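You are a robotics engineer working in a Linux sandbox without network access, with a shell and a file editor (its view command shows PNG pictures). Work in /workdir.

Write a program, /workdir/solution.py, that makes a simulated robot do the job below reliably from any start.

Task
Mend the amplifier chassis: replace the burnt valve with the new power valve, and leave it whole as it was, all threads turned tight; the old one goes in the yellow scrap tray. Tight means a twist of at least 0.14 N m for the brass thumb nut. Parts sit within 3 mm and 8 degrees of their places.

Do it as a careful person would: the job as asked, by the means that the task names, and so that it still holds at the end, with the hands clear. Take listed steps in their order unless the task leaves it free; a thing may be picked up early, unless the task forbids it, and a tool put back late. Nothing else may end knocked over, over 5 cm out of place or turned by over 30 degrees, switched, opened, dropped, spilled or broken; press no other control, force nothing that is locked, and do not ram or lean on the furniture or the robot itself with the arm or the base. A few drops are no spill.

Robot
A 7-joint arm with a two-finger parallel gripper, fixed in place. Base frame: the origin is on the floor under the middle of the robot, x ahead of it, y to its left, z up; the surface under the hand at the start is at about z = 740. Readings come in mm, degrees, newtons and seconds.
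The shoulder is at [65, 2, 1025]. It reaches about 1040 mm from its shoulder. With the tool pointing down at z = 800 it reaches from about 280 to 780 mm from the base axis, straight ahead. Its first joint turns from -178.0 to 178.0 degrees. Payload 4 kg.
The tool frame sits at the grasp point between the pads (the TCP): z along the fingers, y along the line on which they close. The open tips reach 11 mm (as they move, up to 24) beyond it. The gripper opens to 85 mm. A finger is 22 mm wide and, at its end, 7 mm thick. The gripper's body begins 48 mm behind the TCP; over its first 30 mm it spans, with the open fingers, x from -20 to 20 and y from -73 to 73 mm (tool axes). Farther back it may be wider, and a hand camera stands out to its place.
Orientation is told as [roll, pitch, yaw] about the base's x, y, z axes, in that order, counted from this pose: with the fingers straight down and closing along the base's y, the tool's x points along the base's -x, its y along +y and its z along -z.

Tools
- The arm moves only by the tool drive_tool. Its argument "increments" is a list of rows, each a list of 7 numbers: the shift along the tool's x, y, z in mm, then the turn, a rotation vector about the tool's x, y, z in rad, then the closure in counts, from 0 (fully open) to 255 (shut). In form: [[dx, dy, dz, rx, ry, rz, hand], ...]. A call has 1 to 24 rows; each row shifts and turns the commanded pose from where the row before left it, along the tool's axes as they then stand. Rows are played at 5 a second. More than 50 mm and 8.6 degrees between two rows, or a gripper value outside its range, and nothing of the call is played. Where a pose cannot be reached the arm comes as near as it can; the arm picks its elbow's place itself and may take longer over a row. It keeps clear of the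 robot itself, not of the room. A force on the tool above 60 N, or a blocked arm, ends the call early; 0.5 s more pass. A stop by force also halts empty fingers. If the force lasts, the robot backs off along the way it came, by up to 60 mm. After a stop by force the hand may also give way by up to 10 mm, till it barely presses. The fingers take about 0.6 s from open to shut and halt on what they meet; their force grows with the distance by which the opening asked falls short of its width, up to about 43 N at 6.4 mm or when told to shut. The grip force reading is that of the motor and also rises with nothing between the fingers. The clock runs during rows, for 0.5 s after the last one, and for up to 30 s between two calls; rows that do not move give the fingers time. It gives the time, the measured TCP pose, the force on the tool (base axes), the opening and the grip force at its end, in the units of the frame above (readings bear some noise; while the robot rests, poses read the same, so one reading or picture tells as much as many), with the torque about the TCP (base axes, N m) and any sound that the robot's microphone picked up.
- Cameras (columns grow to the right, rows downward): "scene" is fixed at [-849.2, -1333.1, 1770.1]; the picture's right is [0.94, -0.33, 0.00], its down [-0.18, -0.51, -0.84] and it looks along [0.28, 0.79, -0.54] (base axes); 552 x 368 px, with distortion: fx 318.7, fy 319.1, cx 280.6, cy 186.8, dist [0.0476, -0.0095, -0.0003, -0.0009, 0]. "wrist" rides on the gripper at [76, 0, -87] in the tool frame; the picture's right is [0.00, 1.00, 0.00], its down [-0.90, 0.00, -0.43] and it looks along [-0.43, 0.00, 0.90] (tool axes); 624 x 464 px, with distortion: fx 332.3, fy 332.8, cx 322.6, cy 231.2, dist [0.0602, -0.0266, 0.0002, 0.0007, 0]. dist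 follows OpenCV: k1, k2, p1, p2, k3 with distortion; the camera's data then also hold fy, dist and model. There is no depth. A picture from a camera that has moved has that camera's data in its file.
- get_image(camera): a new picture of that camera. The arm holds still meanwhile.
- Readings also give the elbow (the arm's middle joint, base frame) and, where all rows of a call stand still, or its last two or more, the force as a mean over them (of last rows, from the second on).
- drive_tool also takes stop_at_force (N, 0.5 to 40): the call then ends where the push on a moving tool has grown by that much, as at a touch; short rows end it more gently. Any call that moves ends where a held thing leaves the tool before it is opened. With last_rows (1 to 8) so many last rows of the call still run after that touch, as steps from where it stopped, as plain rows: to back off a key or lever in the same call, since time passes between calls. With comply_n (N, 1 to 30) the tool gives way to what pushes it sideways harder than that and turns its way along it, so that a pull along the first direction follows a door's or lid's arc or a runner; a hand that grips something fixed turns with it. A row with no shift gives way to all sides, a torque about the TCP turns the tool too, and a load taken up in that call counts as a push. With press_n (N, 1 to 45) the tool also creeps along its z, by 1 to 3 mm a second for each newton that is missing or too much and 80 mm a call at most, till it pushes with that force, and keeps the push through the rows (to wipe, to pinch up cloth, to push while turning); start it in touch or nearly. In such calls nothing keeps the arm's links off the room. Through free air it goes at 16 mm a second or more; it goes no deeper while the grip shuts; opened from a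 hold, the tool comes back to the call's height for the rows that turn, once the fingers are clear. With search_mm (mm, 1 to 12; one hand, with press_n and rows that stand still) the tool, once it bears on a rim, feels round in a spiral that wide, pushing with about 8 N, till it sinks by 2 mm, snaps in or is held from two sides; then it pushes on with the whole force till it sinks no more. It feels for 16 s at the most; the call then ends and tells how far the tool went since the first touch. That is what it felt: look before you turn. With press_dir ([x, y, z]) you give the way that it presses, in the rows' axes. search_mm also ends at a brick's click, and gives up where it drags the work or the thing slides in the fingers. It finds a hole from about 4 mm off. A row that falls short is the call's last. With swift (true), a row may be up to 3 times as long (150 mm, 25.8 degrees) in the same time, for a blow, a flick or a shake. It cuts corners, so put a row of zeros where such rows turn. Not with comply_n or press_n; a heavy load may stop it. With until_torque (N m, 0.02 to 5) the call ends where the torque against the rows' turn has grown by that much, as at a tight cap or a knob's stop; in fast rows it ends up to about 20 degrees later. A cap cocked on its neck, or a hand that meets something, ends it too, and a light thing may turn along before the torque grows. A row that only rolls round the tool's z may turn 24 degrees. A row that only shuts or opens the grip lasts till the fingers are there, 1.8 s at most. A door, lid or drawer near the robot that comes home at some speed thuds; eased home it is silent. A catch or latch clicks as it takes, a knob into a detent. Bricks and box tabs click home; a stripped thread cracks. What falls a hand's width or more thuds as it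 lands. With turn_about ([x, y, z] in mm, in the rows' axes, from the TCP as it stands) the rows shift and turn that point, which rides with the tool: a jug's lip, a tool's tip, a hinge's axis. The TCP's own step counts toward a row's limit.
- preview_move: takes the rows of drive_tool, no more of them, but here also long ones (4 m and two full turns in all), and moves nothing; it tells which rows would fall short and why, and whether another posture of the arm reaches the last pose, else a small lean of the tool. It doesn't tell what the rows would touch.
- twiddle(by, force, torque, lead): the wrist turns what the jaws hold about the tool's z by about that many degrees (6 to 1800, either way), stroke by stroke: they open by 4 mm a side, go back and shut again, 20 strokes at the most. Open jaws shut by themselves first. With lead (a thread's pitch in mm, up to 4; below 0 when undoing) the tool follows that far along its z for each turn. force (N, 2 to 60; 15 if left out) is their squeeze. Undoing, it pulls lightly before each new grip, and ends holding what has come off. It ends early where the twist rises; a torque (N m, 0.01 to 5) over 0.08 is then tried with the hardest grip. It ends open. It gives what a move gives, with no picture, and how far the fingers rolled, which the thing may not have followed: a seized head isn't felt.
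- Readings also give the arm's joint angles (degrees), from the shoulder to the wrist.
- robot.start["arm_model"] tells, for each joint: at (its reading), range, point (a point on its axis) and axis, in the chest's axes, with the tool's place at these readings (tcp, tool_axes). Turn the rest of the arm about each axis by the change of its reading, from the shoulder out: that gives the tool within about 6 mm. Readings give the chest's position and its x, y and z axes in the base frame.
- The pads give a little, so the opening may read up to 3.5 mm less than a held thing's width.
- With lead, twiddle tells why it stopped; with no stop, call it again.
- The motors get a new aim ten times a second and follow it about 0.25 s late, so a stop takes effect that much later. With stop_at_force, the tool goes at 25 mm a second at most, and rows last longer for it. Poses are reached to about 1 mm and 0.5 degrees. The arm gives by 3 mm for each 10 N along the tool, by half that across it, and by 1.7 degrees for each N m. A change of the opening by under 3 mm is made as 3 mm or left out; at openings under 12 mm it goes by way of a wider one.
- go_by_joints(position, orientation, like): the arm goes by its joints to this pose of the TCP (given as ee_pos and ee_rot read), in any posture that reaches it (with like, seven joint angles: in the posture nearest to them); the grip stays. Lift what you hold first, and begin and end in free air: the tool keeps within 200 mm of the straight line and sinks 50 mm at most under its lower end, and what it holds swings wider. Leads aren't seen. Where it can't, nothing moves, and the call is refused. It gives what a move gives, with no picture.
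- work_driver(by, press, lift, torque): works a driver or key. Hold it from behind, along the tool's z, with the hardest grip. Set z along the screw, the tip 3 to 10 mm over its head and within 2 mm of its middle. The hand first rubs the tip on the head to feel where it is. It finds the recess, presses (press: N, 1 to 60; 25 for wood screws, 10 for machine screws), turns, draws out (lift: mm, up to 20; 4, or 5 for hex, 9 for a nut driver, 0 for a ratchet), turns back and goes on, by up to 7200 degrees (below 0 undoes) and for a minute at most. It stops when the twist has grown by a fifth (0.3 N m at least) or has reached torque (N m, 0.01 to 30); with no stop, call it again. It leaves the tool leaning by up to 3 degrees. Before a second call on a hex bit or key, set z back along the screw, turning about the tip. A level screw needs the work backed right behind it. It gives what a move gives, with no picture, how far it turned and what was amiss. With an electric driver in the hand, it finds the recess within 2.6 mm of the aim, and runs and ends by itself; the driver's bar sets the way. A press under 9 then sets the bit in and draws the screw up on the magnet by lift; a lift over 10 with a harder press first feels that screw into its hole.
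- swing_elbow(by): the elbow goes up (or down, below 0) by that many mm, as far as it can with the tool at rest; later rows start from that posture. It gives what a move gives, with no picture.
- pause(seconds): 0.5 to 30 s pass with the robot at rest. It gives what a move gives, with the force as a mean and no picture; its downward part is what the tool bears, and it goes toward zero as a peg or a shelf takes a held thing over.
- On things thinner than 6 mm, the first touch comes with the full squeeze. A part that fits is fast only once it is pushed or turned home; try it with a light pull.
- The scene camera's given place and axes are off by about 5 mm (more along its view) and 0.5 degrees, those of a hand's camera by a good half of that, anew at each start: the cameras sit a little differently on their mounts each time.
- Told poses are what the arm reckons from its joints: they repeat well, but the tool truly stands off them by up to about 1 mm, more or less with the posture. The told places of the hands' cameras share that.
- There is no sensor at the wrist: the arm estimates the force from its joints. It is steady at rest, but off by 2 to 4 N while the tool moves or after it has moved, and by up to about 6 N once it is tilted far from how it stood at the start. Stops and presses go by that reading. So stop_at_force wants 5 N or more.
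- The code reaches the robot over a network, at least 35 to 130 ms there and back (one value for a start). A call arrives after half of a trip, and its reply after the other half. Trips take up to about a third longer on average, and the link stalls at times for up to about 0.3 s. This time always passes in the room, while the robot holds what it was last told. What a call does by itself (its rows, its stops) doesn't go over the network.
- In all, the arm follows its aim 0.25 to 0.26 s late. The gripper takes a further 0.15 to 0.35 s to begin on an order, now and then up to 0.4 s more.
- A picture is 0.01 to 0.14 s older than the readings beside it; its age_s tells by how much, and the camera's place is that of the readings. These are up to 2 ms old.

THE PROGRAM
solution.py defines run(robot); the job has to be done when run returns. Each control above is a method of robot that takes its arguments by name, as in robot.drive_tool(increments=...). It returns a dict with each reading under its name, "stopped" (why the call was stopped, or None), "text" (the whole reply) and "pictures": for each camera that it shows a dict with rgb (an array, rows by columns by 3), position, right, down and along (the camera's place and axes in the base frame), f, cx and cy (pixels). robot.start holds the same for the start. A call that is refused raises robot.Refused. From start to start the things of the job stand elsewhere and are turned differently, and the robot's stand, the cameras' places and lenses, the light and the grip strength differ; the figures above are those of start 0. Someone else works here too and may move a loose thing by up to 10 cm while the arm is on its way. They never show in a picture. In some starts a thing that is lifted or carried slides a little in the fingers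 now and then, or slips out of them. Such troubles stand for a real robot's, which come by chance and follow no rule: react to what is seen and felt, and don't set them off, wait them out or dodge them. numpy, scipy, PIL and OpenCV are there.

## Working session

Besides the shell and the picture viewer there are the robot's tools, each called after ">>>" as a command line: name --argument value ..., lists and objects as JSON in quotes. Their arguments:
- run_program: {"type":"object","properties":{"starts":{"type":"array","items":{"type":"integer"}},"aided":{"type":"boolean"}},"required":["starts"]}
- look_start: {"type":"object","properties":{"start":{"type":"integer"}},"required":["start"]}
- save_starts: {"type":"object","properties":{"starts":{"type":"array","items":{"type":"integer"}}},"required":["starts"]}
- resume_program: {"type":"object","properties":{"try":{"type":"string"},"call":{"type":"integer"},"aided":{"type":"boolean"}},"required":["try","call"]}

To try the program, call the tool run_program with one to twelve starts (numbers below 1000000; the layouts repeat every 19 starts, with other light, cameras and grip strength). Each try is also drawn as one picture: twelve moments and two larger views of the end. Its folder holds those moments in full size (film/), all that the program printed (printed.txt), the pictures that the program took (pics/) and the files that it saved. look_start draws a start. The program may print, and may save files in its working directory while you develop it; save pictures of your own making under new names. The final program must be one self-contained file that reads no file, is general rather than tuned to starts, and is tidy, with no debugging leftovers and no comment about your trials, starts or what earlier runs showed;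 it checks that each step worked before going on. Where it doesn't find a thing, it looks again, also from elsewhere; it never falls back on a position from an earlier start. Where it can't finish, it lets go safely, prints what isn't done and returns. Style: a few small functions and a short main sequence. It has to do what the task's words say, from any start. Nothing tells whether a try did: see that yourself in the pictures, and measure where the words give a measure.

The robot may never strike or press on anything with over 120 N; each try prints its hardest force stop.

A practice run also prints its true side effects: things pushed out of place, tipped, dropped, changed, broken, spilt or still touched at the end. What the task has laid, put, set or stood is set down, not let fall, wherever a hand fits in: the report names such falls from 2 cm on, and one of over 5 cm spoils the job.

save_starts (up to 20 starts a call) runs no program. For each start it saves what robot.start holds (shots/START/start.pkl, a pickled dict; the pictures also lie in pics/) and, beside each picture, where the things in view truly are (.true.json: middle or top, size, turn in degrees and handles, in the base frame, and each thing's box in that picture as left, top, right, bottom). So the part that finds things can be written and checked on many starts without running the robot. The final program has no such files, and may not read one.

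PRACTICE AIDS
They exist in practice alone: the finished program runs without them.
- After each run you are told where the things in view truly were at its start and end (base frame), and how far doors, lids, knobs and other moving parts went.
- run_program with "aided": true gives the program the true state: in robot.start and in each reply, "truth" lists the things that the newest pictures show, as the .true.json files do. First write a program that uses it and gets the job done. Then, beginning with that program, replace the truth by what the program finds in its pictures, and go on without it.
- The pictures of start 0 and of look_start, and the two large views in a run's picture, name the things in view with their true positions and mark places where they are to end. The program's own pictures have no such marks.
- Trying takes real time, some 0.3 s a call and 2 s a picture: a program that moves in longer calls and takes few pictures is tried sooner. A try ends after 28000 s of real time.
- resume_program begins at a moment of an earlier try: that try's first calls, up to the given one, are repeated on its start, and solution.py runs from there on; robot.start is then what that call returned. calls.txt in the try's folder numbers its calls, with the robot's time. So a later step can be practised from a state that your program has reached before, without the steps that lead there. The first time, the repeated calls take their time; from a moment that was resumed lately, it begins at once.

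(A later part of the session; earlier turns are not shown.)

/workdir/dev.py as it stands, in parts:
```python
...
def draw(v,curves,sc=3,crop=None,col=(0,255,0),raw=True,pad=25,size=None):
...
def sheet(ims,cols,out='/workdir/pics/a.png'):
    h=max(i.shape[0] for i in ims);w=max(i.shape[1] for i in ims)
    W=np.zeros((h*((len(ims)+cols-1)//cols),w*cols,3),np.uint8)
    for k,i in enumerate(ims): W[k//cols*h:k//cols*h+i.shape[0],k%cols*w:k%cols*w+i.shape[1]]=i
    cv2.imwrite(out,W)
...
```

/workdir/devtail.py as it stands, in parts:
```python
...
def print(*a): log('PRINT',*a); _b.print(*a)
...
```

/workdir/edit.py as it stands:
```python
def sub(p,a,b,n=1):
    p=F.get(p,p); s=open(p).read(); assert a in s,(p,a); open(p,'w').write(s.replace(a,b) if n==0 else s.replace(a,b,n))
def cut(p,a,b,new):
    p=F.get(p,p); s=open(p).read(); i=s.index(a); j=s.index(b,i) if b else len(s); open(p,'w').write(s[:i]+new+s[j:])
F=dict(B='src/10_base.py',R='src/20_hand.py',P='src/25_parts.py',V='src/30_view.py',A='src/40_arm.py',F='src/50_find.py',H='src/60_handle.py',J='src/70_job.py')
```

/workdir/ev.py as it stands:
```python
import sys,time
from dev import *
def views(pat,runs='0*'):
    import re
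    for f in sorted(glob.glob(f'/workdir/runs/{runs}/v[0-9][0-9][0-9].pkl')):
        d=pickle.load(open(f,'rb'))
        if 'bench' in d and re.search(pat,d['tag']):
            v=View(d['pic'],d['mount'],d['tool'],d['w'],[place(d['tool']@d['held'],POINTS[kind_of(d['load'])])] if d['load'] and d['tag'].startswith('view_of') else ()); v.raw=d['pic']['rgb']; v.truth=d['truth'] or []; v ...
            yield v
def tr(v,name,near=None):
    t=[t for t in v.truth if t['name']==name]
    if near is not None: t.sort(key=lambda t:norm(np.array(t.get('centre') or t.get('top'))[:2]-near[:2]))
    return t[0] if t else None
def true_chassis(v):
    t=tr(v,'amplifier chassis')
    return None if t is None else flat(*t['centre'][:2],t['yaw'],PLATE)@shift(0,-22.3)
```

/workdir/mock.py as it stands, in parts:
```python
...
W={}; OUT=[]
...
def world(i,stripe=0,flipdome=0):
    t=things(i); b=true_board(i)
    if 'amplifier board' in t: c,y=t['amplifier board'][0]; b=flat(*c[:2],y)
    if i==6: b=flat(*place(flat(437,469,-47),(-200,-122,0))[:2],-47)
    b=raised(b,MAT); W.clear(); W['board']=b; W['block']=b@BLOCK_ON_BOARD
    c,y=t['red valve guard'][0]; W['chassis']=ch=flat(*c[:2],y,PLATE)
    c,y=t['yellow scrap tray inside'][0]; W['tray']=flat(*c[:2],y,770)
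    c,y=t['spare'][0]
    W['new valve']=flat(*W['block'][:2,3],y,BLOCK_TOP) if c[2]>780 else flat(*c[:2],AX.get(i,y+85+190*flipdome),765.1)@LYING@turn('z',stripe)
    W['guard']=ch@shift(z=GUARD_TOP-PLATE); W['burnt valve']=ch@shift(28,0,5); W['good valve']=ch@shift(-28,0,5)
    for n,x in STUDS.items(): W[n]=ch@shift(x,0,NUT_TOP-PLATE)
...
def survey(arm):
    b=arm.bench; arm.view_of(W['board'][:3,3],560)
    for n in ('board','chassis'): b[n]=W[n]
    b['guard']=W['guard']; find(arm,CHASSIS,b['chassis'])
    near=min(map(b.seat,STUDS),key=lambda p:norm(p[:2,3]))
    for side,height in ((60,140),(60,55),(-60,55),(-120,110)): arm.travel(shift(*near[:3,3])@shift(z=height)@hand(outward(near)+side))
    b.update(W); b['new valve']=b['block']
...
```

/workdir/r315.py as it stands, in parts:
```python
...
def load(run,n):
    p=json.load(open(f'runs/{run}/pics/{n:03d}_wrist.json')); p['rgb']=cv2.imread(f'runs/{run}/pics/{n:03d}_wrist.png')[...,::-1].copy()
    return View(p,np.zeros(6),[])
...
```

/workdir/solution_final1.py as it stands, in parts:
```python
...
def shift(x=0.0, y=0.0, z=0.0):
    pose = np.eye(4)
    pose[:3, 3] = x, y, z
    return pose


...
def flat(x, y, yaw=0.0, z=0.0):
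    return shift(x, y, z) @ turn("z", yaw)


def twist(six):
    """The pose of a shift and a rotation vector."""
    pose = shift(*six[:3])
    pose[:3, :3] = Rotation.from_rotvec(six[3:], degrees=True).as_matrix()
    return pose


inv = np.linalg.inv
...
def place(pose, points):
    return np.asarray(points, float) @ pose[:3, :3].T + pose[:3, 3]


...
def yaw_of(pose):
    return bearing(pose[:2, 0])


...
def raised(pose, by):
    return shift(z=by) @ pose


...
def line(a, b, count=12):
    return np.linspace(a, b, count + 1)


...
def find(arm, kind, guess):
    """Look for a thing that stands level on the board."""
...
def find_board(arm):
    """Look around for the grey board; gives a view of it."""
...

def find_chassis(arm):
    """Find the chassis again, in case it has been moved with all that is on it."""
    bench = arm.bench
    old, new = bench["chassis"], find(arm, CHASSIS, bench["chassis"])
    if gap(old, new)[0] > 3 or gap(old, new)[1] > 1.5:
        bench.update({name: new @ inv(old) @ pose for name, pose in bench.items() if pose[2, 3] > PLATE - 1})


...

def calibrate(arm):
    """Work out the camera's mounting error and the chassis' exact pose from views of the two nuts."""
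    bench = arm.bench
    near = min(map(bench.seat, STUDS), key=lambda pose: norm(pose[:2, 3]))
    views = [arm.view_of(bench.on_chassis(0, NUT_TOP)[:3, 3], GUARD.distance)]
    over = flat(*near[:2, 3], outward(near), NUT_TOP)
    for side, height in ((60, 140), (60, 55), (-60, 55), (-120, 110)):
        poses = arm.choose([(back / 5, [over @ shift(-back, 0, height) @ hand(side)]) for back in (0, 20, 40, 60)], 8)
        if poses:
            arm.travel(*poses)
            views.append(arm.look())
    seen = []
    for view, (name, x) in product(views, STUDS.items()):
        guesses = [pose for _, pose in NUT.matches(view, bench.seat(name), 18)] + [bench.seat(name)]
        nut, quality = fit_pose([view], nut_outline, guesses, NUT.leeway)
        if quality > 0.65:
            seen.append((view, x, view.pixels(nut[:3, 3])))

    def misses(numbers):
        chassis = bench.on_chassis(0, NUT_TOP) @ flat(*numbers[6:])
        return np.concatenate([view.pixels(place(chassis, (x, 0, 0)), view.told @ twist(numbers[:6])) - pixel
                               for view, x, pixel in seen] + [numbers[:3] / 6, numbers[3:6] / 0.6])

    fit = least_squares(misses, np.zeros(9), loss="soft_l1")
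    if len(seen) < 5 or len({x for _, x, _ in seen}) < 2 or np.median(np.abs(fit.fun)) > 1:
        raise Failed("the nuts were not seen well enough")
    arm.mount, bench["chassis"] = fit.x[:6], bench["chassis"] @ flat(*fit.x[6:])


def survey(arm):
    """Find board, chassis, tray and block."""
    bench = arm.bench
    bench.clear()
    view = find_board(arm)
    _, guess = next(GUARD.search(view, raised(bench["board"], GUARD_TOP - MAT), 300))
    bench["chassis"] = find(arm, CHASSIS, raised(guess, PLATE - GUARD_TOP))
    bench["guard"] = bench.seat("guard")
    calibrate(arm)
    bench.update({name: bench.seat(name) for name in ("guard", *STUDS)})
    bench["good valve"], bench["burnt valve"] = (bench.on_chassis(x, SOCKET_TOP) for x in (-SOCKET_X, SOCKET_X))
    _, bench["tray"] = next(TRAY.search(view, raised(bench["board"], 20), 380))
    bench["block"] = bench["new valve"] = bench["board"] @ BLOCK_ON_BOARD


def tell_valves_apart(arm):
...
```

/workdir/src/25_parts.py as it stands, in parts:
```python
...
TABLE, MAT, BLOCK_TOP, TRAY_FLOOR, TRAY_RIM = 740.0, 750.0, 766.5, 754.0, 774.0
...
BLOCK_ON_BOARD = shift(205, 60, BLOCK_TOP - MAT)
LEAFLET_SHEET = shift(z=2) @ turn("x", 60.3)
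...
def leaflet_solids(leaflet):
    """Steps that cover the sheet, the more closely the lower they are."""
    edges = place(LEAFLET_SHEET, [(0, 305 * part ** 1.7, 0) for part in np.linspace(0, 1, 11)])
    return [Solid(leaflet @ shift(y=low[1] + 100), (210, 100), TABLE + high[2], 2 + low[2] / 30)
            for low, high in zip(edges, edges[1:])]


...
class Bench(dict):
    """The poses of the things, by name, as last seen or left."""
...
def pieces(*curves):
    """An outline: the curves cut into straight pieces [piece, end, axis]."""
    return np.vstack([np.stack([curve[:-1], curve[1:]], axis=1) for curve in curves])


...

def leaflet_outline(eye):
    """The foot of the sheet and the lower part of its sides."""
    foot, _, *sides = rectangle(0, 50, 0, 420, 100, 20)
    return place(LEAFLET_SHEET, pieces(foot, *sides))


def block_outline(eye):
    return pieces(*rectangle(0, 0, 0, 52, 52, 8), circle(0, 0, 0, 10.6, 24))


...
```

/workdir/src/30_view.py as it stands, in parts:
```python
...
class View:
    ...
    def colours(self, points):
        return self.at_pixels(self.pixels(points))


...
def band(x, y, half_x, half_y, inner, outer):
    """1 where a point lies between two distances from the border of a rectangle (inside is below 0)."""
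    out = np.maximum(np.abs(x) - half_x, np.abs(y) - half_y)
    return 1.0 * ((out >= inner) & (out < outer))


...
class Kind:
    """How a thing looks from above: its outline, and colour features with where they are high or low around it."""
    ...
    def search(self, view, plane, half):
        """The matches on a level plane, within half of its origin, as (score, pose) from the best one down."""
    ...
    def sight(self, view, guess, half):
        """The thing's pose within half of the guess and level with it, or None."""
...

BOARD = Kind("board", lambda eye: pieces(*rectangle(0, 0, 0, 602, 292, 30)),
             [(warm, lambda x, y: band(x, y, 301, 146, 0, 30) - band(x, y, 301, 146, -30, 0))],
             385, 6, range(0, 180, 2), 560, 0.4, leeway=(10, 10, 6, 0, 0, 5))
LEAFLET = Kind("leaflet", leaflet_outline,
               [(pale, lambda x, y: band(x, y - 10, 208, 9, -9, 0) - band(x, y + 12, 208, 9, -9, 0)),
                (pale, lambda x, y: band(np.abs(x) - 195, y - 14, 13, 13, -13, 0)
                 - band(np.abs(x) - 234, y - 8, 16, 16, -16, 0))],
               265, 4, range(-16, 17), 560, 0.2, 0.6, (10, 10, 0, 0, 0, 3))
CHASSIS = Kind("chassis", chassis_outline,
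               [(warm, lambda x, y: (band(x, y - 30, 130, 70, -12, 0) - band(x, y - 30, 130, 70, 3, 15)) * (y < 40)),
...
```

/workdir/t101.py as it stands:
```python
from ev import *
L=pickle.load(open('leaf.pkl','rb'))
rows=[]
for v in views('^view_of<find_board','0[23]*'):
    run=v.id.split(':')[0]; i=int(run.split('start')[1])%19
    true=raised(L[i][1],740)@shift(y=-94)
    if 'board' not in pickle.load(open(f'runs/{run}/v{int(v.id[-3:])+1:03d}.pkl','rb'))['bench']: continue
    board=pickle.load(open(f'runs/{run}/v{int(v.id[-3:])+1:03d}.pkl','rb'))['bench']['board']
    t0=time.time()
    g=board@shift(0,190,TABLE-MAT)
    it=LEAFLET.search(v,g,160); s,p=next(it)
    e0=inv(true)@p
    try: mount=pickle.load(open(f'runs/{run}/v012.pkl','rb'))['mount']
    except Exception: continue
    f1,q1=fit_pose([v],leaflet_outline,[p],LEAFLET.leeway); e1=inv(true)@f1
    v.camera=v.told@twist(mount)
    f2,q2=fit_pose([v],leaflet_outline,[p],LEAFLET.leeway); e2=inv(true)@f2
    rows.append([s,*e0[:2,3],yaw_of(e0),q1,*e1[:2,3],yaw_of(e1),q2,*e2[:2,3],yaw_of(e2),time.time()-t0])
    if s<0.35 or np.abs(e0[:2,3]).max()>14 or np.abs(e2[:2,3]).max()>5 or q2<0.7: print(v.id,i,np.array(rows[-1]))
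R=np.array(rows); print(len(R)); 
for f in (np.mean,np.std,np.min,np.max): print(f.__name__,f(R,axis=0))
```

```bash
cd /workdir && python3 - <<'E'
from edit import *
cut('V','LEAFLET = Kind','CHASSIS = Kind','''LEAFLET = Kind("leaflet", leaflet_outline, [(pale, leaflet_margin), (warm, lambda x, y: -leaflet_margin(x, y))],
               265, 3, range(-16, 17), 560, 0.2, 0.6, (5, 5, 0, 0, 0, 1.5))
''')
sub('V','''BOARD = Kind(''','''def leaflet_margin(x, y):
    """Above 0 on the blank foot of the leaflet and below 0 around it, counting most at its ends."""
    return (band(x, y - 20, 210, 20, -16, 0) * (y < 22) - band(x, y - 20, 214, 22, 0, 16) * (y < 14)) * (1 + 4 * (np.abs(x) > 185))


BOARD = Kind(''')
E
sed -i 's/if s<0.35 or/if s<0.3 or/' t101.py; python3 t101.py
```

```text
020_start128:001 14 [ 0.79 -6.1   3.34  0.2   0.94 -3.97  1.77 -0.2   0.88 -5.3  -2.47 -0.12  1.37]
021_start139:001 6 [  0.68   0.62  -0.88   0.06   0.88 -14.19  -1.28  -0.46   0.88 -13.12  -0.9   -0.51   1.6 ]
021_start141:001 8 [ 0.7  -1.87  6.68  0.21  1.   -0.4   4.49  0.49  1.   -4.98  6.6  -0.16  1.68]
023_start153:001 1 [ 0.74 -9.16 -1.47 -0.26  0.8  -5.18 -0.77 -0.17  0.89 -9.63  0.01 -0.19  1.56]
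025_start169:001 17 [  0.76  -2.41  -1.6   -0.04   0.85 -15.61  -1.72  -0.35   0.85 -14.97  -0.6   -0.28   1.11]
025_start171:001 0 [ 0.72 -5.85 -2.49  0.41  0.75 -7.55 -1.51  0.82  0.67 -2.55 -0.83  0.79  1.69]
027_start191:002 1 [  0.59  -0.    -1.2    0.91   0.85 -16.19  -2.84  -0.16   0.86 -16.89  -2.05  -0.05   1.43]
027_start193:001 3 [  0.67 -14.07   2.23   0.76   1.    -6.67   3.02   0.26   1.    -4.8    0.29   0.31   0.81]
028_start210:002 1 [  0.62   1.77  -0.51   1.05   0.86 -15.4   -0.24   0.2    0.86 -12.95  -1.09  -0.44   1.  ]
030_start236:001 8 [  0.61   0.08  -0.8   -0.11   0.76  -9.47  -2.03   0.28   0.76 -12.85  -0.5    0.39   1.02]
030_start237:001 9 [ 0.74  0.02  3.82  0.3   1.   -0.96  1.11 -0.16  0.87  0.05  5.4   0.25  0.89]
031_start236:001 8 [  0.62   2.99  -0.55  -0.06   0.72  -9.27  -2.03   0.31   0.72 -12.75  -0.38   0.66   1.85]
032_start236:001 8 [  0.62   2.99  -0.58  -0.06   0.74  -9.15  -1.97   0.31   0.71 -12.31   0.04   0.53   1.35]
034_start305:001 1 [  0.59   2.07  -1.62   0.43   0.86 -14.57  -2.15  -0.56   0.86 -14.88  -1.63  -0.36   1.03]
034_start306:001 2 [ 0.67 -0.45 -7.03 -0.    1.    2.93 -6.59 -0.16  1.   -1.55 -5.6  -0.22  0.89]
127
mean [ 0.68 -1.4  -0.62  0.08  0.95 -1.63 -1.15 -0.09  0.94 -1.41 -1.16 -0.05  1.22]
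std [0.1  5.25 3.46 0.49 0.08 4.65 3.32 0.35 0.09 3.85 1.82 0.29 0.3 ]
min [  0.37 -14.07 -10.67  -1.21   0.67 -16.19  -9.38  -1.55   0.67 -16.89  -5.6   -0.87   0.69]
max [ 0.85 12.85  6.94  1.17  1.    6.13  6.14  0.86  1.    4.08  6.6   0.79  1.85]
```

```bash
cd /workdir && python3 - <<'E'
from edit import *
cut('V','def leaflet_margin','BOARD = Kind(','''def leaflet_margin(x, y):
    """Above 0 on the blank foot of the leaflet and below 0 around it, counting most at its ends."""
    inside, outside = band(x, y - 20, 210, 20, -16, 0) * (y < 22), band(x, y - 20, 214, 22, 0, 16) * (y < 14)
    return (inside - outside) * (1 + 4 * (np.abs(x) > 185))


''')
sub('V','range(-16, 17), 560, 0.2, 0.6,','range(-16, 17), 380, 0.25, 0.6,')
sub('P','TABLE + high[2], 2 + low[2] / 30)','TABLE + high[2], 2 + low[2] / 20)')
sub('F','''    """Find board, chassis, tray and block."""''','''    """Find board, leaflet, chassis, tray and block."""''')
sub('F','''    view = find_board(arm)
''','''    view = find_board(arm)
    _, bench["leaflet"] = next(LEAFLET.search(view, bench["board"] @ shift(0, 190, TABLE - MAT), 160))
''')
sub('F','''    bench["block"] = bench["new valve"] = bench["board"] @ BLOCK_ON_BOARD
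''','''    bench["block"] = bench["new valve"] = bench["board"] @ BLOCK_ON_BOARD
    bench["leaflet"] = find(arm, LEAFLET, bench["leaflet"])
''')
E
cat > t103.py <<'E'
from ev import *
L=pickle.load(open('leaf.pkl','rb'))
rows=[]
for v in views('^view_of','0[23]*'):
    run=v.id.split(':')[0]; i=int(run.split('start')[1])%19
    if not v.d['mount'].any(): continue
    true=raised(L[i][1],740)@shift(y=-94)
    seen=np.isfinite(v.colours(place(true,line((-230,0,0),(230,0,0),20))[None])[0,:,0])
    x,y,z=place(inv(v.camera),true[:3,3])
    if not (seen.mean()>0.9 and z<520): continue
    t0=time.time()
    p=LEAFLET.sight(v,true@flat(7,-5,1.3),228)
    if p is None: print(v.id,'none',round(z)); continue
    e=inv(true)@p; rows.append([z,*e[:2,3],yaw_of(e),time.time()-t0])
    if np.abs(e[:2,3]).max()>4: print(v.id,i,np.array(rows[-1]))
R=np.array(rows); print(len(R)); 
for f in (np.mean,np.std,np.min,np.max): print(f.__name__,f(R,axis=0))
E
python3 t103.py
```

```text
020_start118:020 none 413
020_start118:029 none 378
020_start124:055 10 [373.29   4.87  -1.23   1.89   1.11]
021_start137:037 4 [422.6    6.93  -1.41  -0.28   1.23]
021_start138:022 5 [426.05 -14.24  -2.15   0.33   1.4 ]
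023_start155:018 3 [397.97  -8.78   0.94  -0.33   1.13]
023_start157:044 5 [436.64   2.93  -4.4    1.83   0.98]
023_start159:031 none 383
023_start162:014 10 [502.53  -8.85  -1.8    0.57   1.27]
023_start162:043 10 [446.43  19.8    9.58   4.61   1.34]
023_start162:045 10 [437.85 -15.68  -1.66   0.48   0.77]
023_start163:045 none 407
025_start164:025 12 [468.98  -3.64  -4.03   0.11   0.91]
025_start168:049 none 404
025_start174:126 3 [401.51  -8.9    1.07  -0.68   0.79]
025_start175:032 none 381
025_start175:038 4 [425.06 -14.16  13.67  -4.06   0.96]
025_start175:040 none 424
025_start175:043 4 [425.04   3.54  -5.19   1.48   0.68]
026_start176:051 5 [438.32   4.79  -1.     0.05   0.75]
026_start177:048 6 [368.69  14.33  -1.59  -0.31   0.75]
026_start177:066 6 [375.41  -6.68  -0.86  -0.27   1.04]
026_start177:093 6 [329.29 -12.53  -0.27  -0.45   0.69]
026_start178:050 7 [417.84  -6.23   2.07  -0.32   0.69]
026_start183:051 12 [405.72 -47.12  -0.28   0.07   0.78]
026_start183:056 12 [442.2  -42.45  -0.64   0.05   0.78]
026_start183:078 12 [442.9  -41.56  -0.86   0.08   0.86]
026_start183:099 12 [438.35 -10.18  -0.52   0.18   0.77]
026_start183:127 12 [441.53 -43.86  -1.08   0.13   0.8 ]
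026_start183:129 12 [442.49 -42.72  -0.65   0.1    0.89]
026_start183:134 12 [404.46 -47.12  -0.59   0.09   0.77]
026_start183:173 12 [494.85  -8.53  -2.06   0.21   0.82]
026_start183:200 12 [296.8    7.59  -0.89   0.25   0.75]
026_start183:225 12 [443.62 -41.33  -0.41   0.07   0.84]
026_start183:230 12 [437.96 -10.19  -0.32   0.14   0.75]
026_start183:239 12 [441.1  -43.4   -0.93   0.11   0.79]
027_start194:025 none 382
027_start194:030 none 359
028_start202:044 none 441
028_start202:061 12 [393.11 -11.92  -0.88   0.24   1.  ]
028_start212:048 3 [434.64   0.11   8.96  -3.18   1.36]
028_start214:011 5 [316.13  -7.49  -0.57  -0.21   1.11]
028_start223:019 none 407
028_start223:045 none 429
028_start226:056 17 [376.43   4.74   1.09  -0.57   1.06]
028_start227:047 none 365
029_start202:042 none 441
029_start214:044 5 [444.19   3.48  -6.13   0.99   1.16]
029_start227:057 18 [399.99  -7.51   2.17  -0.76   1.04]
029_start231:053 3 [428.61   0.09  11.66  -2.42   1.43]
029_start232:026 none 380
029_start232:034 none 395
029_start233:043 5 [436.38   2.04  -6.51   2.13   1.25]
030_start239:063 none 420
030_start241:024 13 [400.78 -44.81   0.7   -0.38   1.35]
030_start242:018 14 [396.06 -19.     0.31  -0.37   1.22]
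030_start242:044 none 422
030_start244:054 none 404
030_start247:035 0 [265.73   6.74   4.72   0.26   1.22]
031_start236:043 8 [375.16  -0.58   5.62   2.41   1.47]
031_start241:027 13 [400.51 -37.73   0.81  -0.27   1.14]
034_start300:040 15 [415.12   8.23   2.75  -0.08   1.18]
034_start303:061 18 [400.41  -4.71   1.51   0.18   1.25]
036_start323:035 0 [258.42   5.     4.92   0.29   1.19]
149
mean [404.17  -3.14  -0.51   0.15   1.04]
std [41.34 11.79  2.67  0.86  0.24]
min [258.42 -47.12  -6.51  -4.06   0.68]
max [503.2   19.8   13.67   4.61   1.93]
```

```bash
cd /workdir && cat > t104.py <<'E'
from ev import *
L=pickle.load(open('leaf.pkl','rb'))
ims=[]
for run,k in (('021_start139',1),('025_start169',1),('034_start305',1),('030_start236',1),('028_start210',2),('025_start171',1)):
    v=load(run,k); i=int(run.split('start')[1])%19
    true=raised(L[i][1],740)@shift(y=-94)
    p=LEAFLET.sight(v,true@flat(7,-5,1.3),160); print((inv(true)@p)[:2,3])
    ims.append(draw(v,[place(p,leaflet_outline(0)).mean(1)],size=800))
sheet(ims,2)
E
python3 t104.py
```

```text
[-14.15  -1.22]
[-15.56  -1.69]
[-14.59  -2.14]
[-9.37 -2.02]
[-15.4   -0.31]
[-7.46 -1.5 ]
```

View /workdir/pics/a.png

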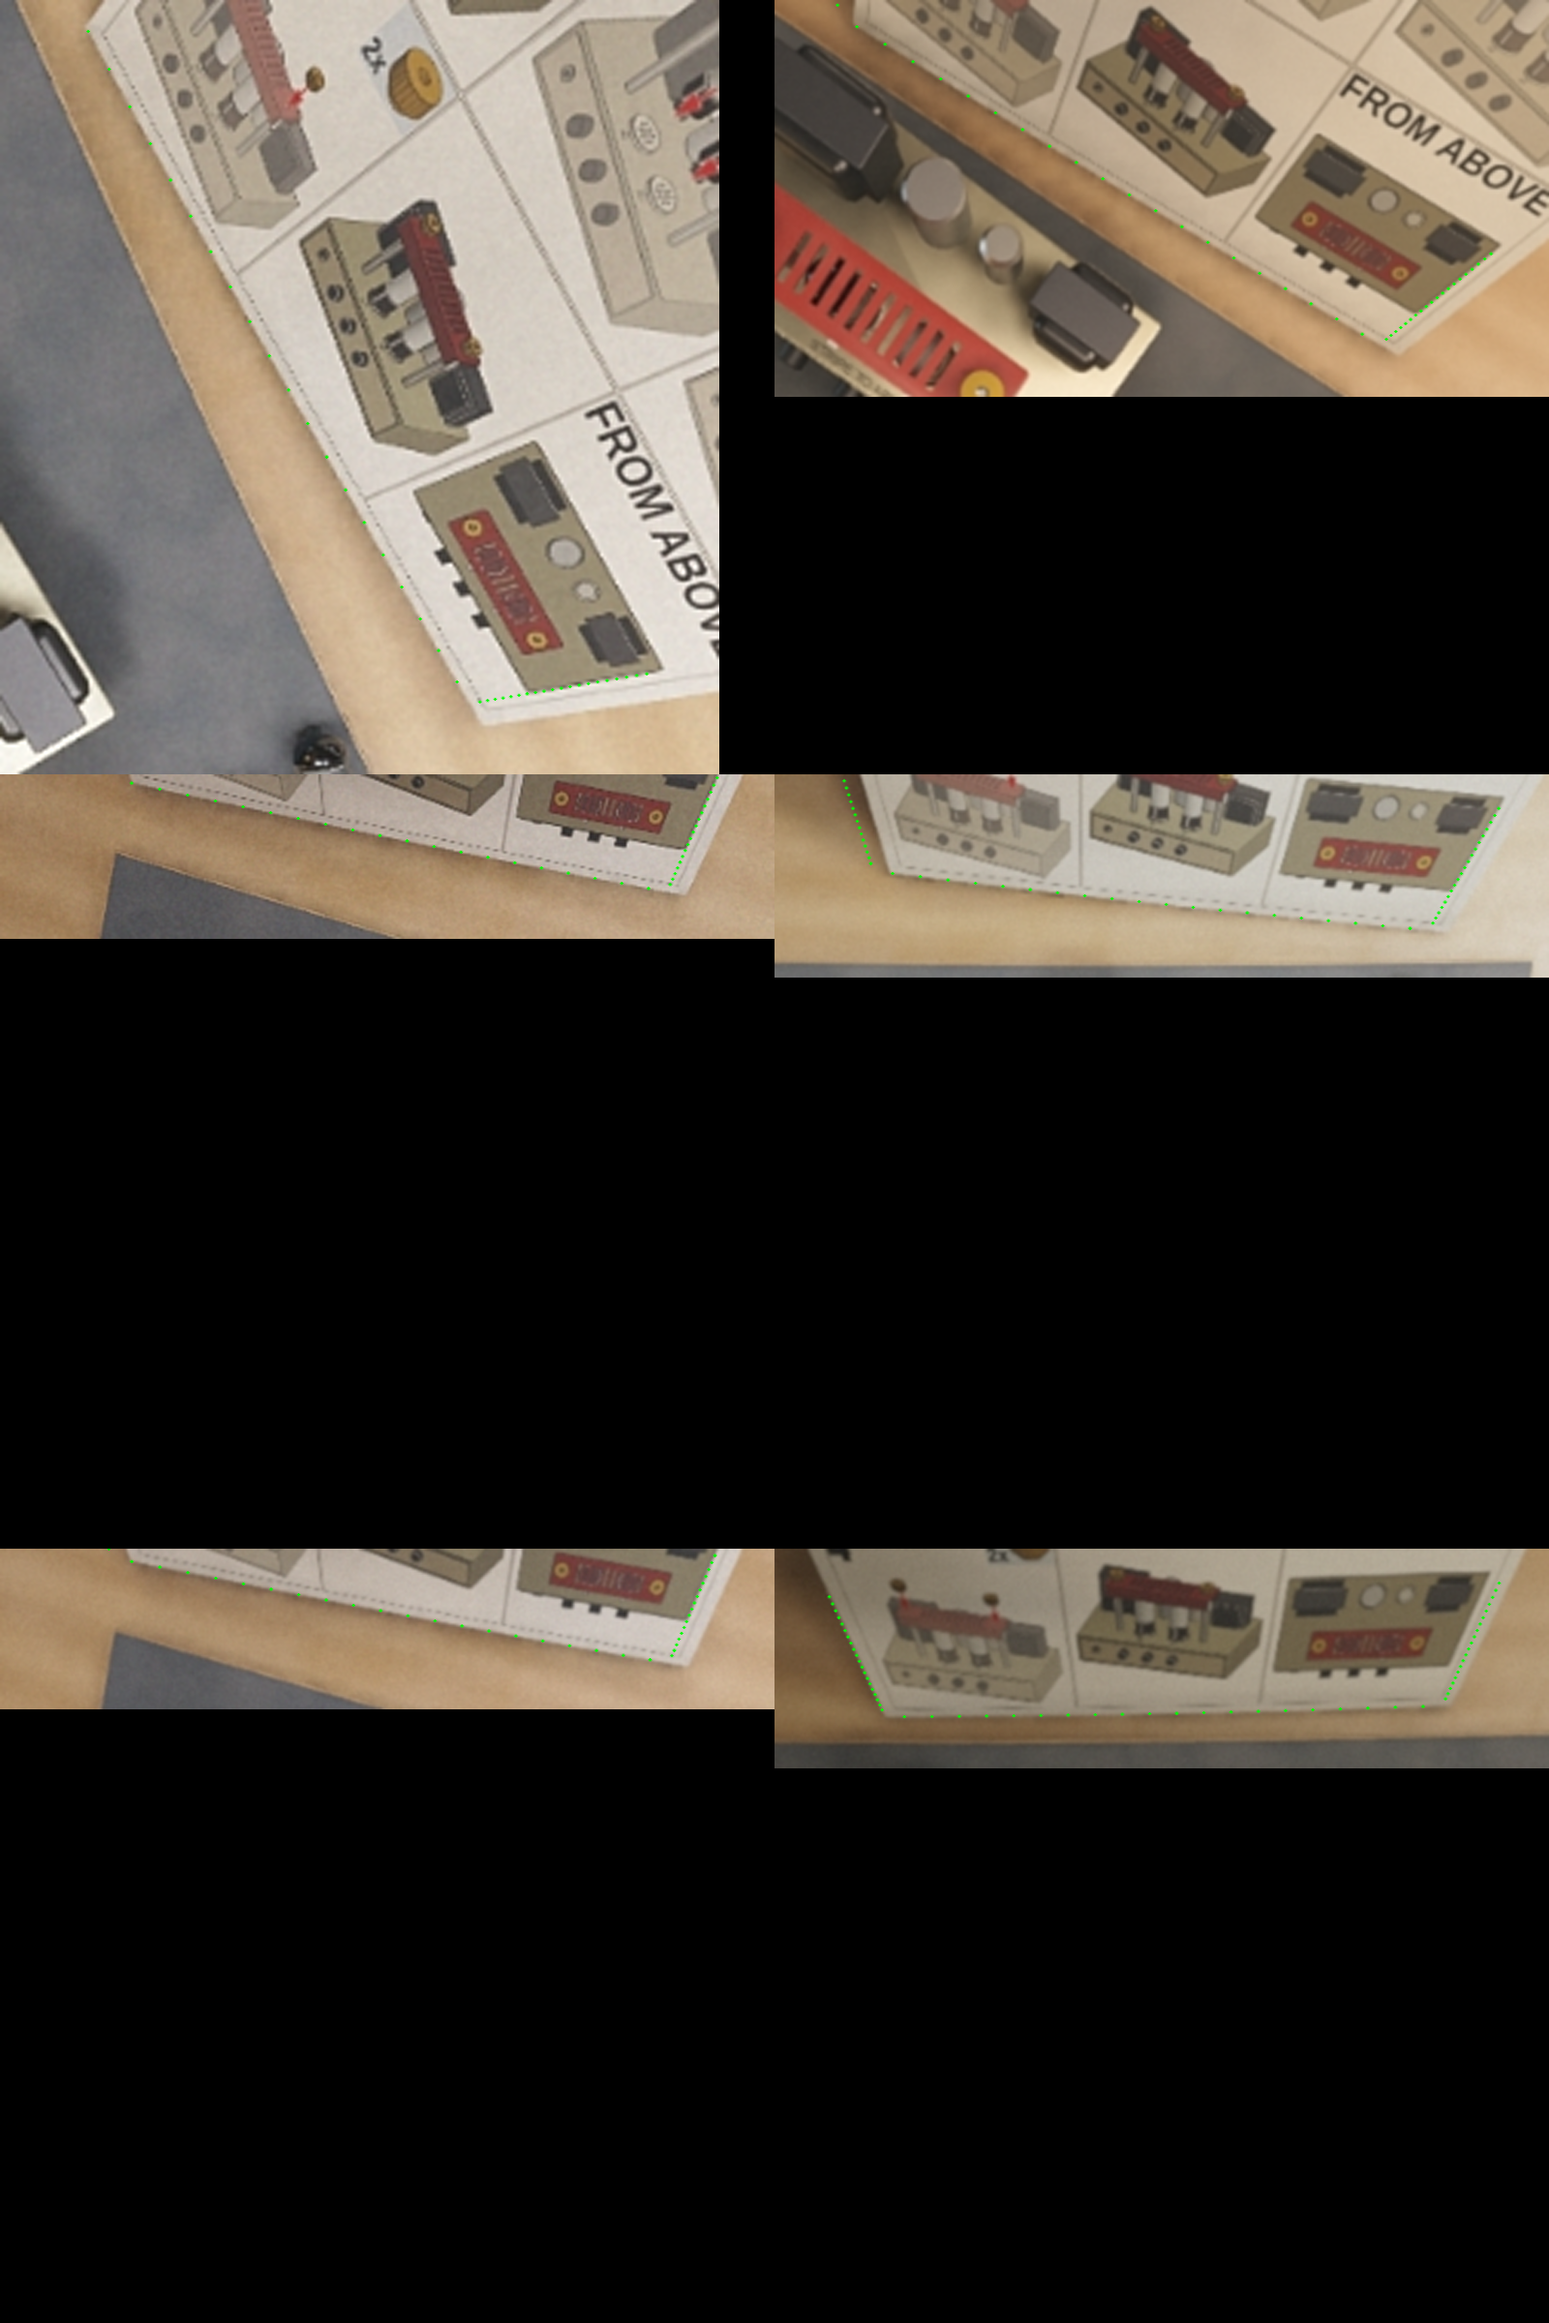

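```bash
cd /workdir && python3 - <<'E'
from edit import *
cut('P','def leaflet_outline','def block_outline','''def leaflet_outline(eye):
    """The foot of the sheet and its sides, as far up as it is blank."""
    sides = [line((x, 3, 0), (x, 20, 0), 6) for x in (-210, 210)]
    return place(LEAFLET_SHEET, pieces(line((-206, 0, 0), (206, 0, 0), 20), *sides))


''')
sub('V','range(-16, 17), 380, 0.25, 0.6,','range(-16, 17), 560, 0.2, 0.5,')
sub('F','''    bench["leaflet"] = find(arm, LEAFLET, bench["leaflet"])
''','')
E
sed -i 's/np.abs(e0\[:2,3\]).max()>14 or //' t101.py; python3 t101.py
```

```text
020_start128:001 14 [ 0.79 -6.1   3.34  0.2   1.   -3.53  1.83 -0.25  0.94 -5.09 -2.38 -0.16  0.88]
027_start193:001 3 [  0.67 -14.07   2.23   0.76   1.    -6.9    3.06   0.26   1.    -5.02   0.23   0.31   1.11]
027_start194:001 4 [  0.81 -11.23   0.35  -0.05   0.81  -9.18  -0.28  -0.24   0.88 -12.7   -0.49   0.02   1.01]
030_start237:001 9 [ 0.74  0.02  3.82  0.3   1.   -1.6   1.15 -0.13  0.81 -5.92  5.44  0.24  1.54]
034_start306:001 2 [ 0.67 -0.45 -7.03 -0.    1.    3.22 -6.62 -0.15  1.   -1.28 -5.67 -0.2   0.83]
127
mean [ 0.68 -1.4  -0.62  0.08  0.96 -0.68 -1.17 -0.09  0.96 -0.63 -1.17 -0.05  1.15]
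std [0.1  5.25 3.46 0.49 0.06 3.56 3.34 0.32 0.07 2.24 1.69 0.3  0.29]
min [  0.37 -14.07 -10.67  -1.21   0.81 -12.77  -9.42  -0.72   0.81 -12.7   -5.67  -0.95   0.72]
max [ 0.85 12.85  6.94  1.17  1.    6.38  6.15  0.86  1.    4.76  5.44  0.78  1.96]
```

```bash
cd /workdir && python3 - <<'E'
from edit import *
sub('F','''    _, bench["leaflet"] = next(LEAFLET.search(view, bench["board"] @ shift(0, 190, TABLE - MAT), 160))
''','''    find_leaflet(arm, view)
''')
sub('F','''    calibrate(arm)
''','''    calibrate(arm)
    find_leaflet(arm, view)
''')
sub('F','''def find_chassis(arm):''','''def find_leaflet(arm, view):
    """Find the leaflet in a view of the board, as exactly as the camera's mounting is known, or else in new views."""
    view.camera = view.told @ twist(arm.mount)
    guess = arm.bench.setdefault("leaflet", arm.bench["board"] @ shift(0, 190, TABLE - MAT))
    leaflet = LEAFLET.sight(view, guess, 160)
    arm.bench["leaflet"] = find(arm, LEAFLET, guess) if leaflet is None else leaflet


def find_chassis(arm):''')
sub('mock.py',"W['block']=b@BLOCK_ON_BOARD\n","W['block']=b@BLOCK_ON_BOARD; W['leaflet']=raised(pickle.load(open('leaf.pkl','rb'))[i][1],740)@shift(y=-94)\n")
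sub('mock.py',"for n in ('board','chassis'): b[n]=W[n]","for n in ('board','leaflet','chassis'): b[n]=W[n]")
E
cat > t105.py <<'E'
from ev import *
from types import SimpleNamespace as NS
L=pickle.load(open('leaf.pkl','rb'))
rows=[]
for v in views('^view_of<find_board','0[123]*'):
    run=v.id.split(':')[0]; i=int(run.split('start')[1])%19
    true=raised(L[i][1],740)@shift(y=-94)
    try:
        board=pickle.load(open(f'runs/{run}/v{int(v.id[-3:])+1:03d}.pkl','rb'))['bench']['board']
        mount=pickle.load(open(f'runs/{run}/v012.pkl','rb'))['mount']
    except Exception: continue
    arm=NS(mount=np.zeros(6),bench=Bench(board=board)); r=[]
    try:
        for m in (np.zeros(6),mount):
            arm.mount=m; find_leaflet(arm,v); e=inv(true)@arm.bench['leaflet']; r+=[*e[:2,3],yaw_of(e)]
    except AttributeError: print(v.id,'not in overview'); continue
    rows.append(r)
    if np.abs(r[3:5]).max()>5: print(v.id,i,np.array(r))
R=np.array(rows); print(len(R)); 
for f in (np.mean,np.std,np.min,np.max): print(f.__name__,f(R,axis=0))
E
nproc; (python3 t105.py > o1.txt 2>&1 &) ; (python3 mock.py 0 1 2 3 4 5 6 > m1.txt 2>&1 &); (python3 mock.py 7 8 9 10 11 12 > m2.txt 2>&1 &) ; python3 mock.py 13 14 15 16 17 18 > ma.txt 2>&1; sleep 45; cat o1.txt m1.txt m2.txt ma.txt | cut -c1-330
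```

```text
2
Still running in the background as job /tmp/bash_jobs.1000/3d5f8dde795d (pid 15734).
```

```bash
cd /workdir && cat o1.txt m1.txt m2.txt ma.txt | cut -c1-330; pgrep -af "mock|t105"
```

```text
018_start4:001 4 [-6.68 -0.37  0.38 -6.59 -0.3   0.42]
020_start128:001 14 [-3.53  1.83 -0.25 -5.17 -2.43 -0.16]
030_start237:001 9 [-1.6   1.15 -0.13 -6.07  5.42  0.23]
034_start306:001 2 [ 3.22 -6.62 -0.15 -1.64 -5.62 -0.24]
141
mean [-0.55 -0.97 -0.07 -0.47 -1.08 -0.04]
std [3.58 3.29 0.32 2.11 1.7  0.3 ]
min [-12.77  -9.42  -0.72  -6.59  -5.62  -0.95]
max [6.38 6.15 0.86 4.65 5.42 0.8 ]
The amplifier is mended.
0 sim 636 calls 216 cpu 134 put left(-280,110)t0 | put right(80,-30)t0 | put guard(40,90)t0 | take burnt lean45 tilt45 z56 | put burnt(250,-75)t45 | take new lean20 tilt20 z58 | put new(-106,-57)t20 | put guard(-130,-42)t0
The amplifier is mended.
1 sim 658 calls 234 cpu 118 take new lean34 tilt59 z64 | put new(205,60)t34 | put left(-280,10)t0 | put right(-220,30)t0 | put guard(-200,-110)t0 | take burnt lean45 tilt45 z56 | put burnt(227,-50)t25 askew22 | take new lean20 tilt20 z58 | put new(14,-58)t20 | put guard(-13,-51)t0
The amplifier is mended.
2 sim 633 calls 211 cpu 120 put left(-280,110)t0 | put right(100,-30)t0 | put guard(60,90)t0 | take burnt lean45 tilt45 z56 | put burnt(249,-80)t45 | take new lean20 tilt20 z58 | put new(-82,-45)t20 | put guard(-108,-35)t0
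The amplifier is mended.
3 sim 717 calls 253 cpu 149 take new lean104 tilt18 z45 | put new(-226,94)t14 | take new lean45 tilt47 z45 | put new(205,60)t45 | put left(-260,-30)t0 | put right(-240,50)t0 | put guard(-180,-110)t0 | take burnt lean45 tilt45 z48 | put burnt(249,-70)t45 | take new lean15 tilt15 z58 | put new(1,-13)t15 | put guard(-27,-13)t0
The amplifier is mended.
4 sim 668 calls 215 cpu 111 put left(-219,-50)t0 | put right(261,110)t0 | put guard(-20,-90)t0 | take burnt lean45 tilt45 z48 | put burnt(195,-79)t45 | take new lean20 tilt20 z50 | put new(-15,32)t20 | put guard(-43,30)t0
The amplifier is mended.
5 sim 639 calls 236 cpu 85 take new lean55 tilt39 z50 | put new(205,60)t55 | put left(-179,90)t0 | put right(-260,90)t0 | put guard(-240,-30)t0 | take burnt lean45 tilt45 z48 | put burnt(249,-73)t45 | take new lean20 tilt20 z58 | put new(16,-4)t20 | put guard(-4,-23)t0
   REFUSED [  56.   20.  -17.   79.   22.   81. -137.] [159.  22.  76. 127. -16.  10. 145.]
   REFUSED [  56.   20.  -17.   79.   22.   81. -137.] [108.  21.  30. 103.   3.  45.   4.]
   REFUSED [  56.   20.  -17.   79.   22.   81. -137.] [ 82.  20.   7.  91.  13.  63. -67.]
   REFUSED [ 50.  15.   0.  75.   0.  90. 130.] [159.  22.  76. 127. -16.  10. 145.]
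   REFUSED [ 50.  15.   0.  75.   0.  90. 130.] [104.  19.  38. 101.  -8.  50. 137.]
   REFUSED [ 50.  15.   0.  75.   0.  90. 130.] [ 77.  17.  19.  88.  -4.  70. 134.]
   REFUSED [145.  20.  57. 119.  41.  22.  97.] [ 40.  36.  -0.  70. -11.  87. 142.]
   REFUSED [145.  20.  57. 119.  41.  22.  97.] [ 93.  28.  29.  95.  15.  55. 120.]
   REFUSED [145.  20.  57. 119.  41.  22.  97.] [119.  24.  43. 107.  28.  38. 108.]
   REFUSED [145.  20.  57. 119.  41.  22.  97.] [145.   6.  57. 119.  41.  22.  97.]
   REFUSED [145.  20.  57. 119.  41.  22.  97.] [145.  13.  57. 119.  41.  22.  97.]
   REFUSED [145.  20.  57. 119.  41.  22.  97.] [145.  17.  57. 119.  41.  22.  97.]
   REFUSED [145.  20.  57. 119.  41.  22.  97.] [145.   6.  57. 119.  41.  22.  97.]
   REFUSED [145.  20.  57. 119.  41.  22.  97.] [145.  13.  57. 119.  41.  22.  97.]
   REFUSED [145.  20.  57. 119.  41.  22.  97.] [145.  17.  57. 119.  41.  22.  97.]
The amplifier is mended.
6 sim 682 calls 237 cpu 90 take new lean55 tilt39 z44 | put new(205,60)t55 | put left(-240,-30)t0 | put right(261,110)t0 | put guard(0,110)t0 | take burnt lean45 tilt45 z48 | put burnt(189,-26)t45 | take new lean20 tilt20 z58 | put new(-6,-66)t20 | put guard(-34,-69)t0
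The amplifier is mended.
7 sim 606 calls 211 cpu 127 put left(-280,-30)t0 | put right(100,-50)t0 | put guard(40,-110)t0 | take burnt lean45 tilt45 z48 | put burnt(249,-71)t45 | take new lean35 tilt35 z46 | put new(-44,-8)t35 | put guard(-69,-20)t0
The amplifier is mended.
8 sim 682 calls 249 cpu 154 take new lean104 tilt18 z63 | put new(56,-76)t14 | take new lean45 tilt47 z45 | put new(205,60)t45 | put left(-259,90)t0 | put right(100,-30)t0 | put guard(60,-110)t0 | take burnt lean45 tilt45 z48 | put burnt(249,-81)t45 | take new lean35 tilt35 z46 | put new(-40,-14)t35 | put guard(-63,-29)t0
   JUMP [ 84.14  41.19  89.73 125.18  88.51 -80.23 116.98] [144.54 -39.28  85.89 122.36  55.61  23.65 163.31] go_up travel
The amplifier is mended.
9 sim 722 calls 251 cpu 165 take new lean104 tilt12 z45 | put new(106,74)t14 | take new lean55 tilt37 z44 | put new(205,60)t55 | put left(-280,-50)t0 | put right(120,30)t0 | put guard(-180,90)t0 | take burnt lean45 tilt45 z56 | put burnt(249,-71)t45 | take new lean15 tilt15 z58 | put new(-35,-60)t15 | put guard(-62,-68)t0
The amplifier is mended.
10 sim 614 calls 205 cpu 117 put left(-260,70)t0 | put right(-260,-30)t0 | put guard(80,-50)t0 | take burnt lean45 tilt45 z48 | put burnt(250,-69)t45 | take new lean35 tilt35 z46 | put new(-28,10)t35 | put guard(-44,-13)t0
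The amplifier is mended.
11 sim 705 calls 249 cpu 133 take new lean92 tilt13 z44 | put new(56,-56)t2 | take new lean45 tilt47 z45 | put new(205,60)t45 | put left(-260,-30)t0 | put right(100,-30)t0 | put guard(40,-90)t0 | take burnt lean45 tilt45 z48 | put burnt(249,-81)t45 | take new lean35 tilt35 z46 | put new(-39,16)t35 | put guard(-65,6)t0
   JUMP [  25.71   27.43  -70.8   125.83  -89.84  -58.13 -116.61] [ -41.22  -39.82  -87.21  123.1   -64.88   23.83 -152.51] go_up travel
The amplifier is mended.
12 sim 696 calls 251 cpu 94 take new lean92 tilt0 z44 | put new(140,98)t2 | take new lean45 tilt47 z33 | put new(205,60)t45 | put left(-260,-50)t0 | put right(280,110)t0 | put guard(-200,-110)t0 | take burnt lean45 tilt45 z48 | put burnt(250,-76)t45 | take new lean20 tilt20 z50 | put new(-46,-9)t20 | put guard(-73,-7)t0
The amplifier is mended.
13 sim 742 calls 255 cpu 164 take new lean92 tilt26 z56 | put new(60,-22)t2 | take new lean45 tilt47 z45 | put new(205,60)t45 | put left(-280,111)t0 | put right(120,10)t0 | put guard(80,-50)t0 | take burnt lean45 tilt45 z48 | put burnt(249,-81)t45 | take new lean35 tilt35 z58 | put new(-116,-46)t35 | put guard(-143,-42)t0
The amplifier is mended.
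14 sim 671 calls 248 cpu 158 take new lean104 tilt12 z45 | put new(-192,90)t14 | take new lean45 tilt47 z45 | put new(205,60)t45 | put left(-260,30)t0 | put right(-240,-50)t0 | put guard(-120,-110)t0 | take burnt lean45 tilt45 z56 | put burnt(249,-75)t35 askew12 | take new lean15 tilt15 z58 | put new(12,-16)t15 | put guard(-16,-
The amplifier is mended.
15 sim 691 calls 233 cpu 125 take new lean55 tilt39 z44 | put new(205,60)t55 | put left(101,-50)t0 | put right(121,90)t0 | put guard(40,-30)t0 | take burnt lean45 tilt45 z48 | put burnt(195,-69)t45 | take new lean35 tilt35 z46 | put new(-88,-2)t35 | put guard(-107,-22)t0
The amplifier is mended.
16 sim 682 calls 250 cpu 159 take new lean92 tilt26 z44 | put new(104,-56)t2 | take new lean55 tilt37 z44 | put new(205,60)t55 | put left(80,-30)t0 | put right(100,30)t0 | put guard(40,-110)t0 | take burnt lean45 tilt45 z48 | put burnt(249,-81)t45 | take new lean20 tilt20 z58 | put new(-69,-19)t20 | put guard(-90,-38)t0
The amplifier is mended.
17 sim 690 calls 244 cpu 124 take new lean117 tilt28 z63 | put new(96,44)t27 | take new lean55 tilt37 z44 | put new(205,60)t55 | put left(-259,-70)t0 | put right(80,-30)t0 | put guard(-100,-110)t0 | take burnt lean45 tilt45 z48 | put burnt(249,-81)t45 | take new lean15 tilt15 z58 | put new(-68,16)t15 | put guard(-96,16)t0
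   JUMP [-115.86   62.47  -73.1    95.23  -88.77  -47.34  -51.61] [ -80.59   40.98   -0.     90.18  -31.86   20.97 -132.29] travel view_of
The amplifier is mended.
18 sim 683 calls 236 cpu 73 take new lean45 tilt47 z45 | put new(205,60)t45 | put left(-260,-30)t0 | put right(100,-50)t0 | put guard(-0,-110)t0 | take burnt lean45 tilt45 z48 | put burnt(249,-81)t45 | take new lean35 tilt35 z46 | put new(-14,12)t35 | put guard(-40,4)t0
```

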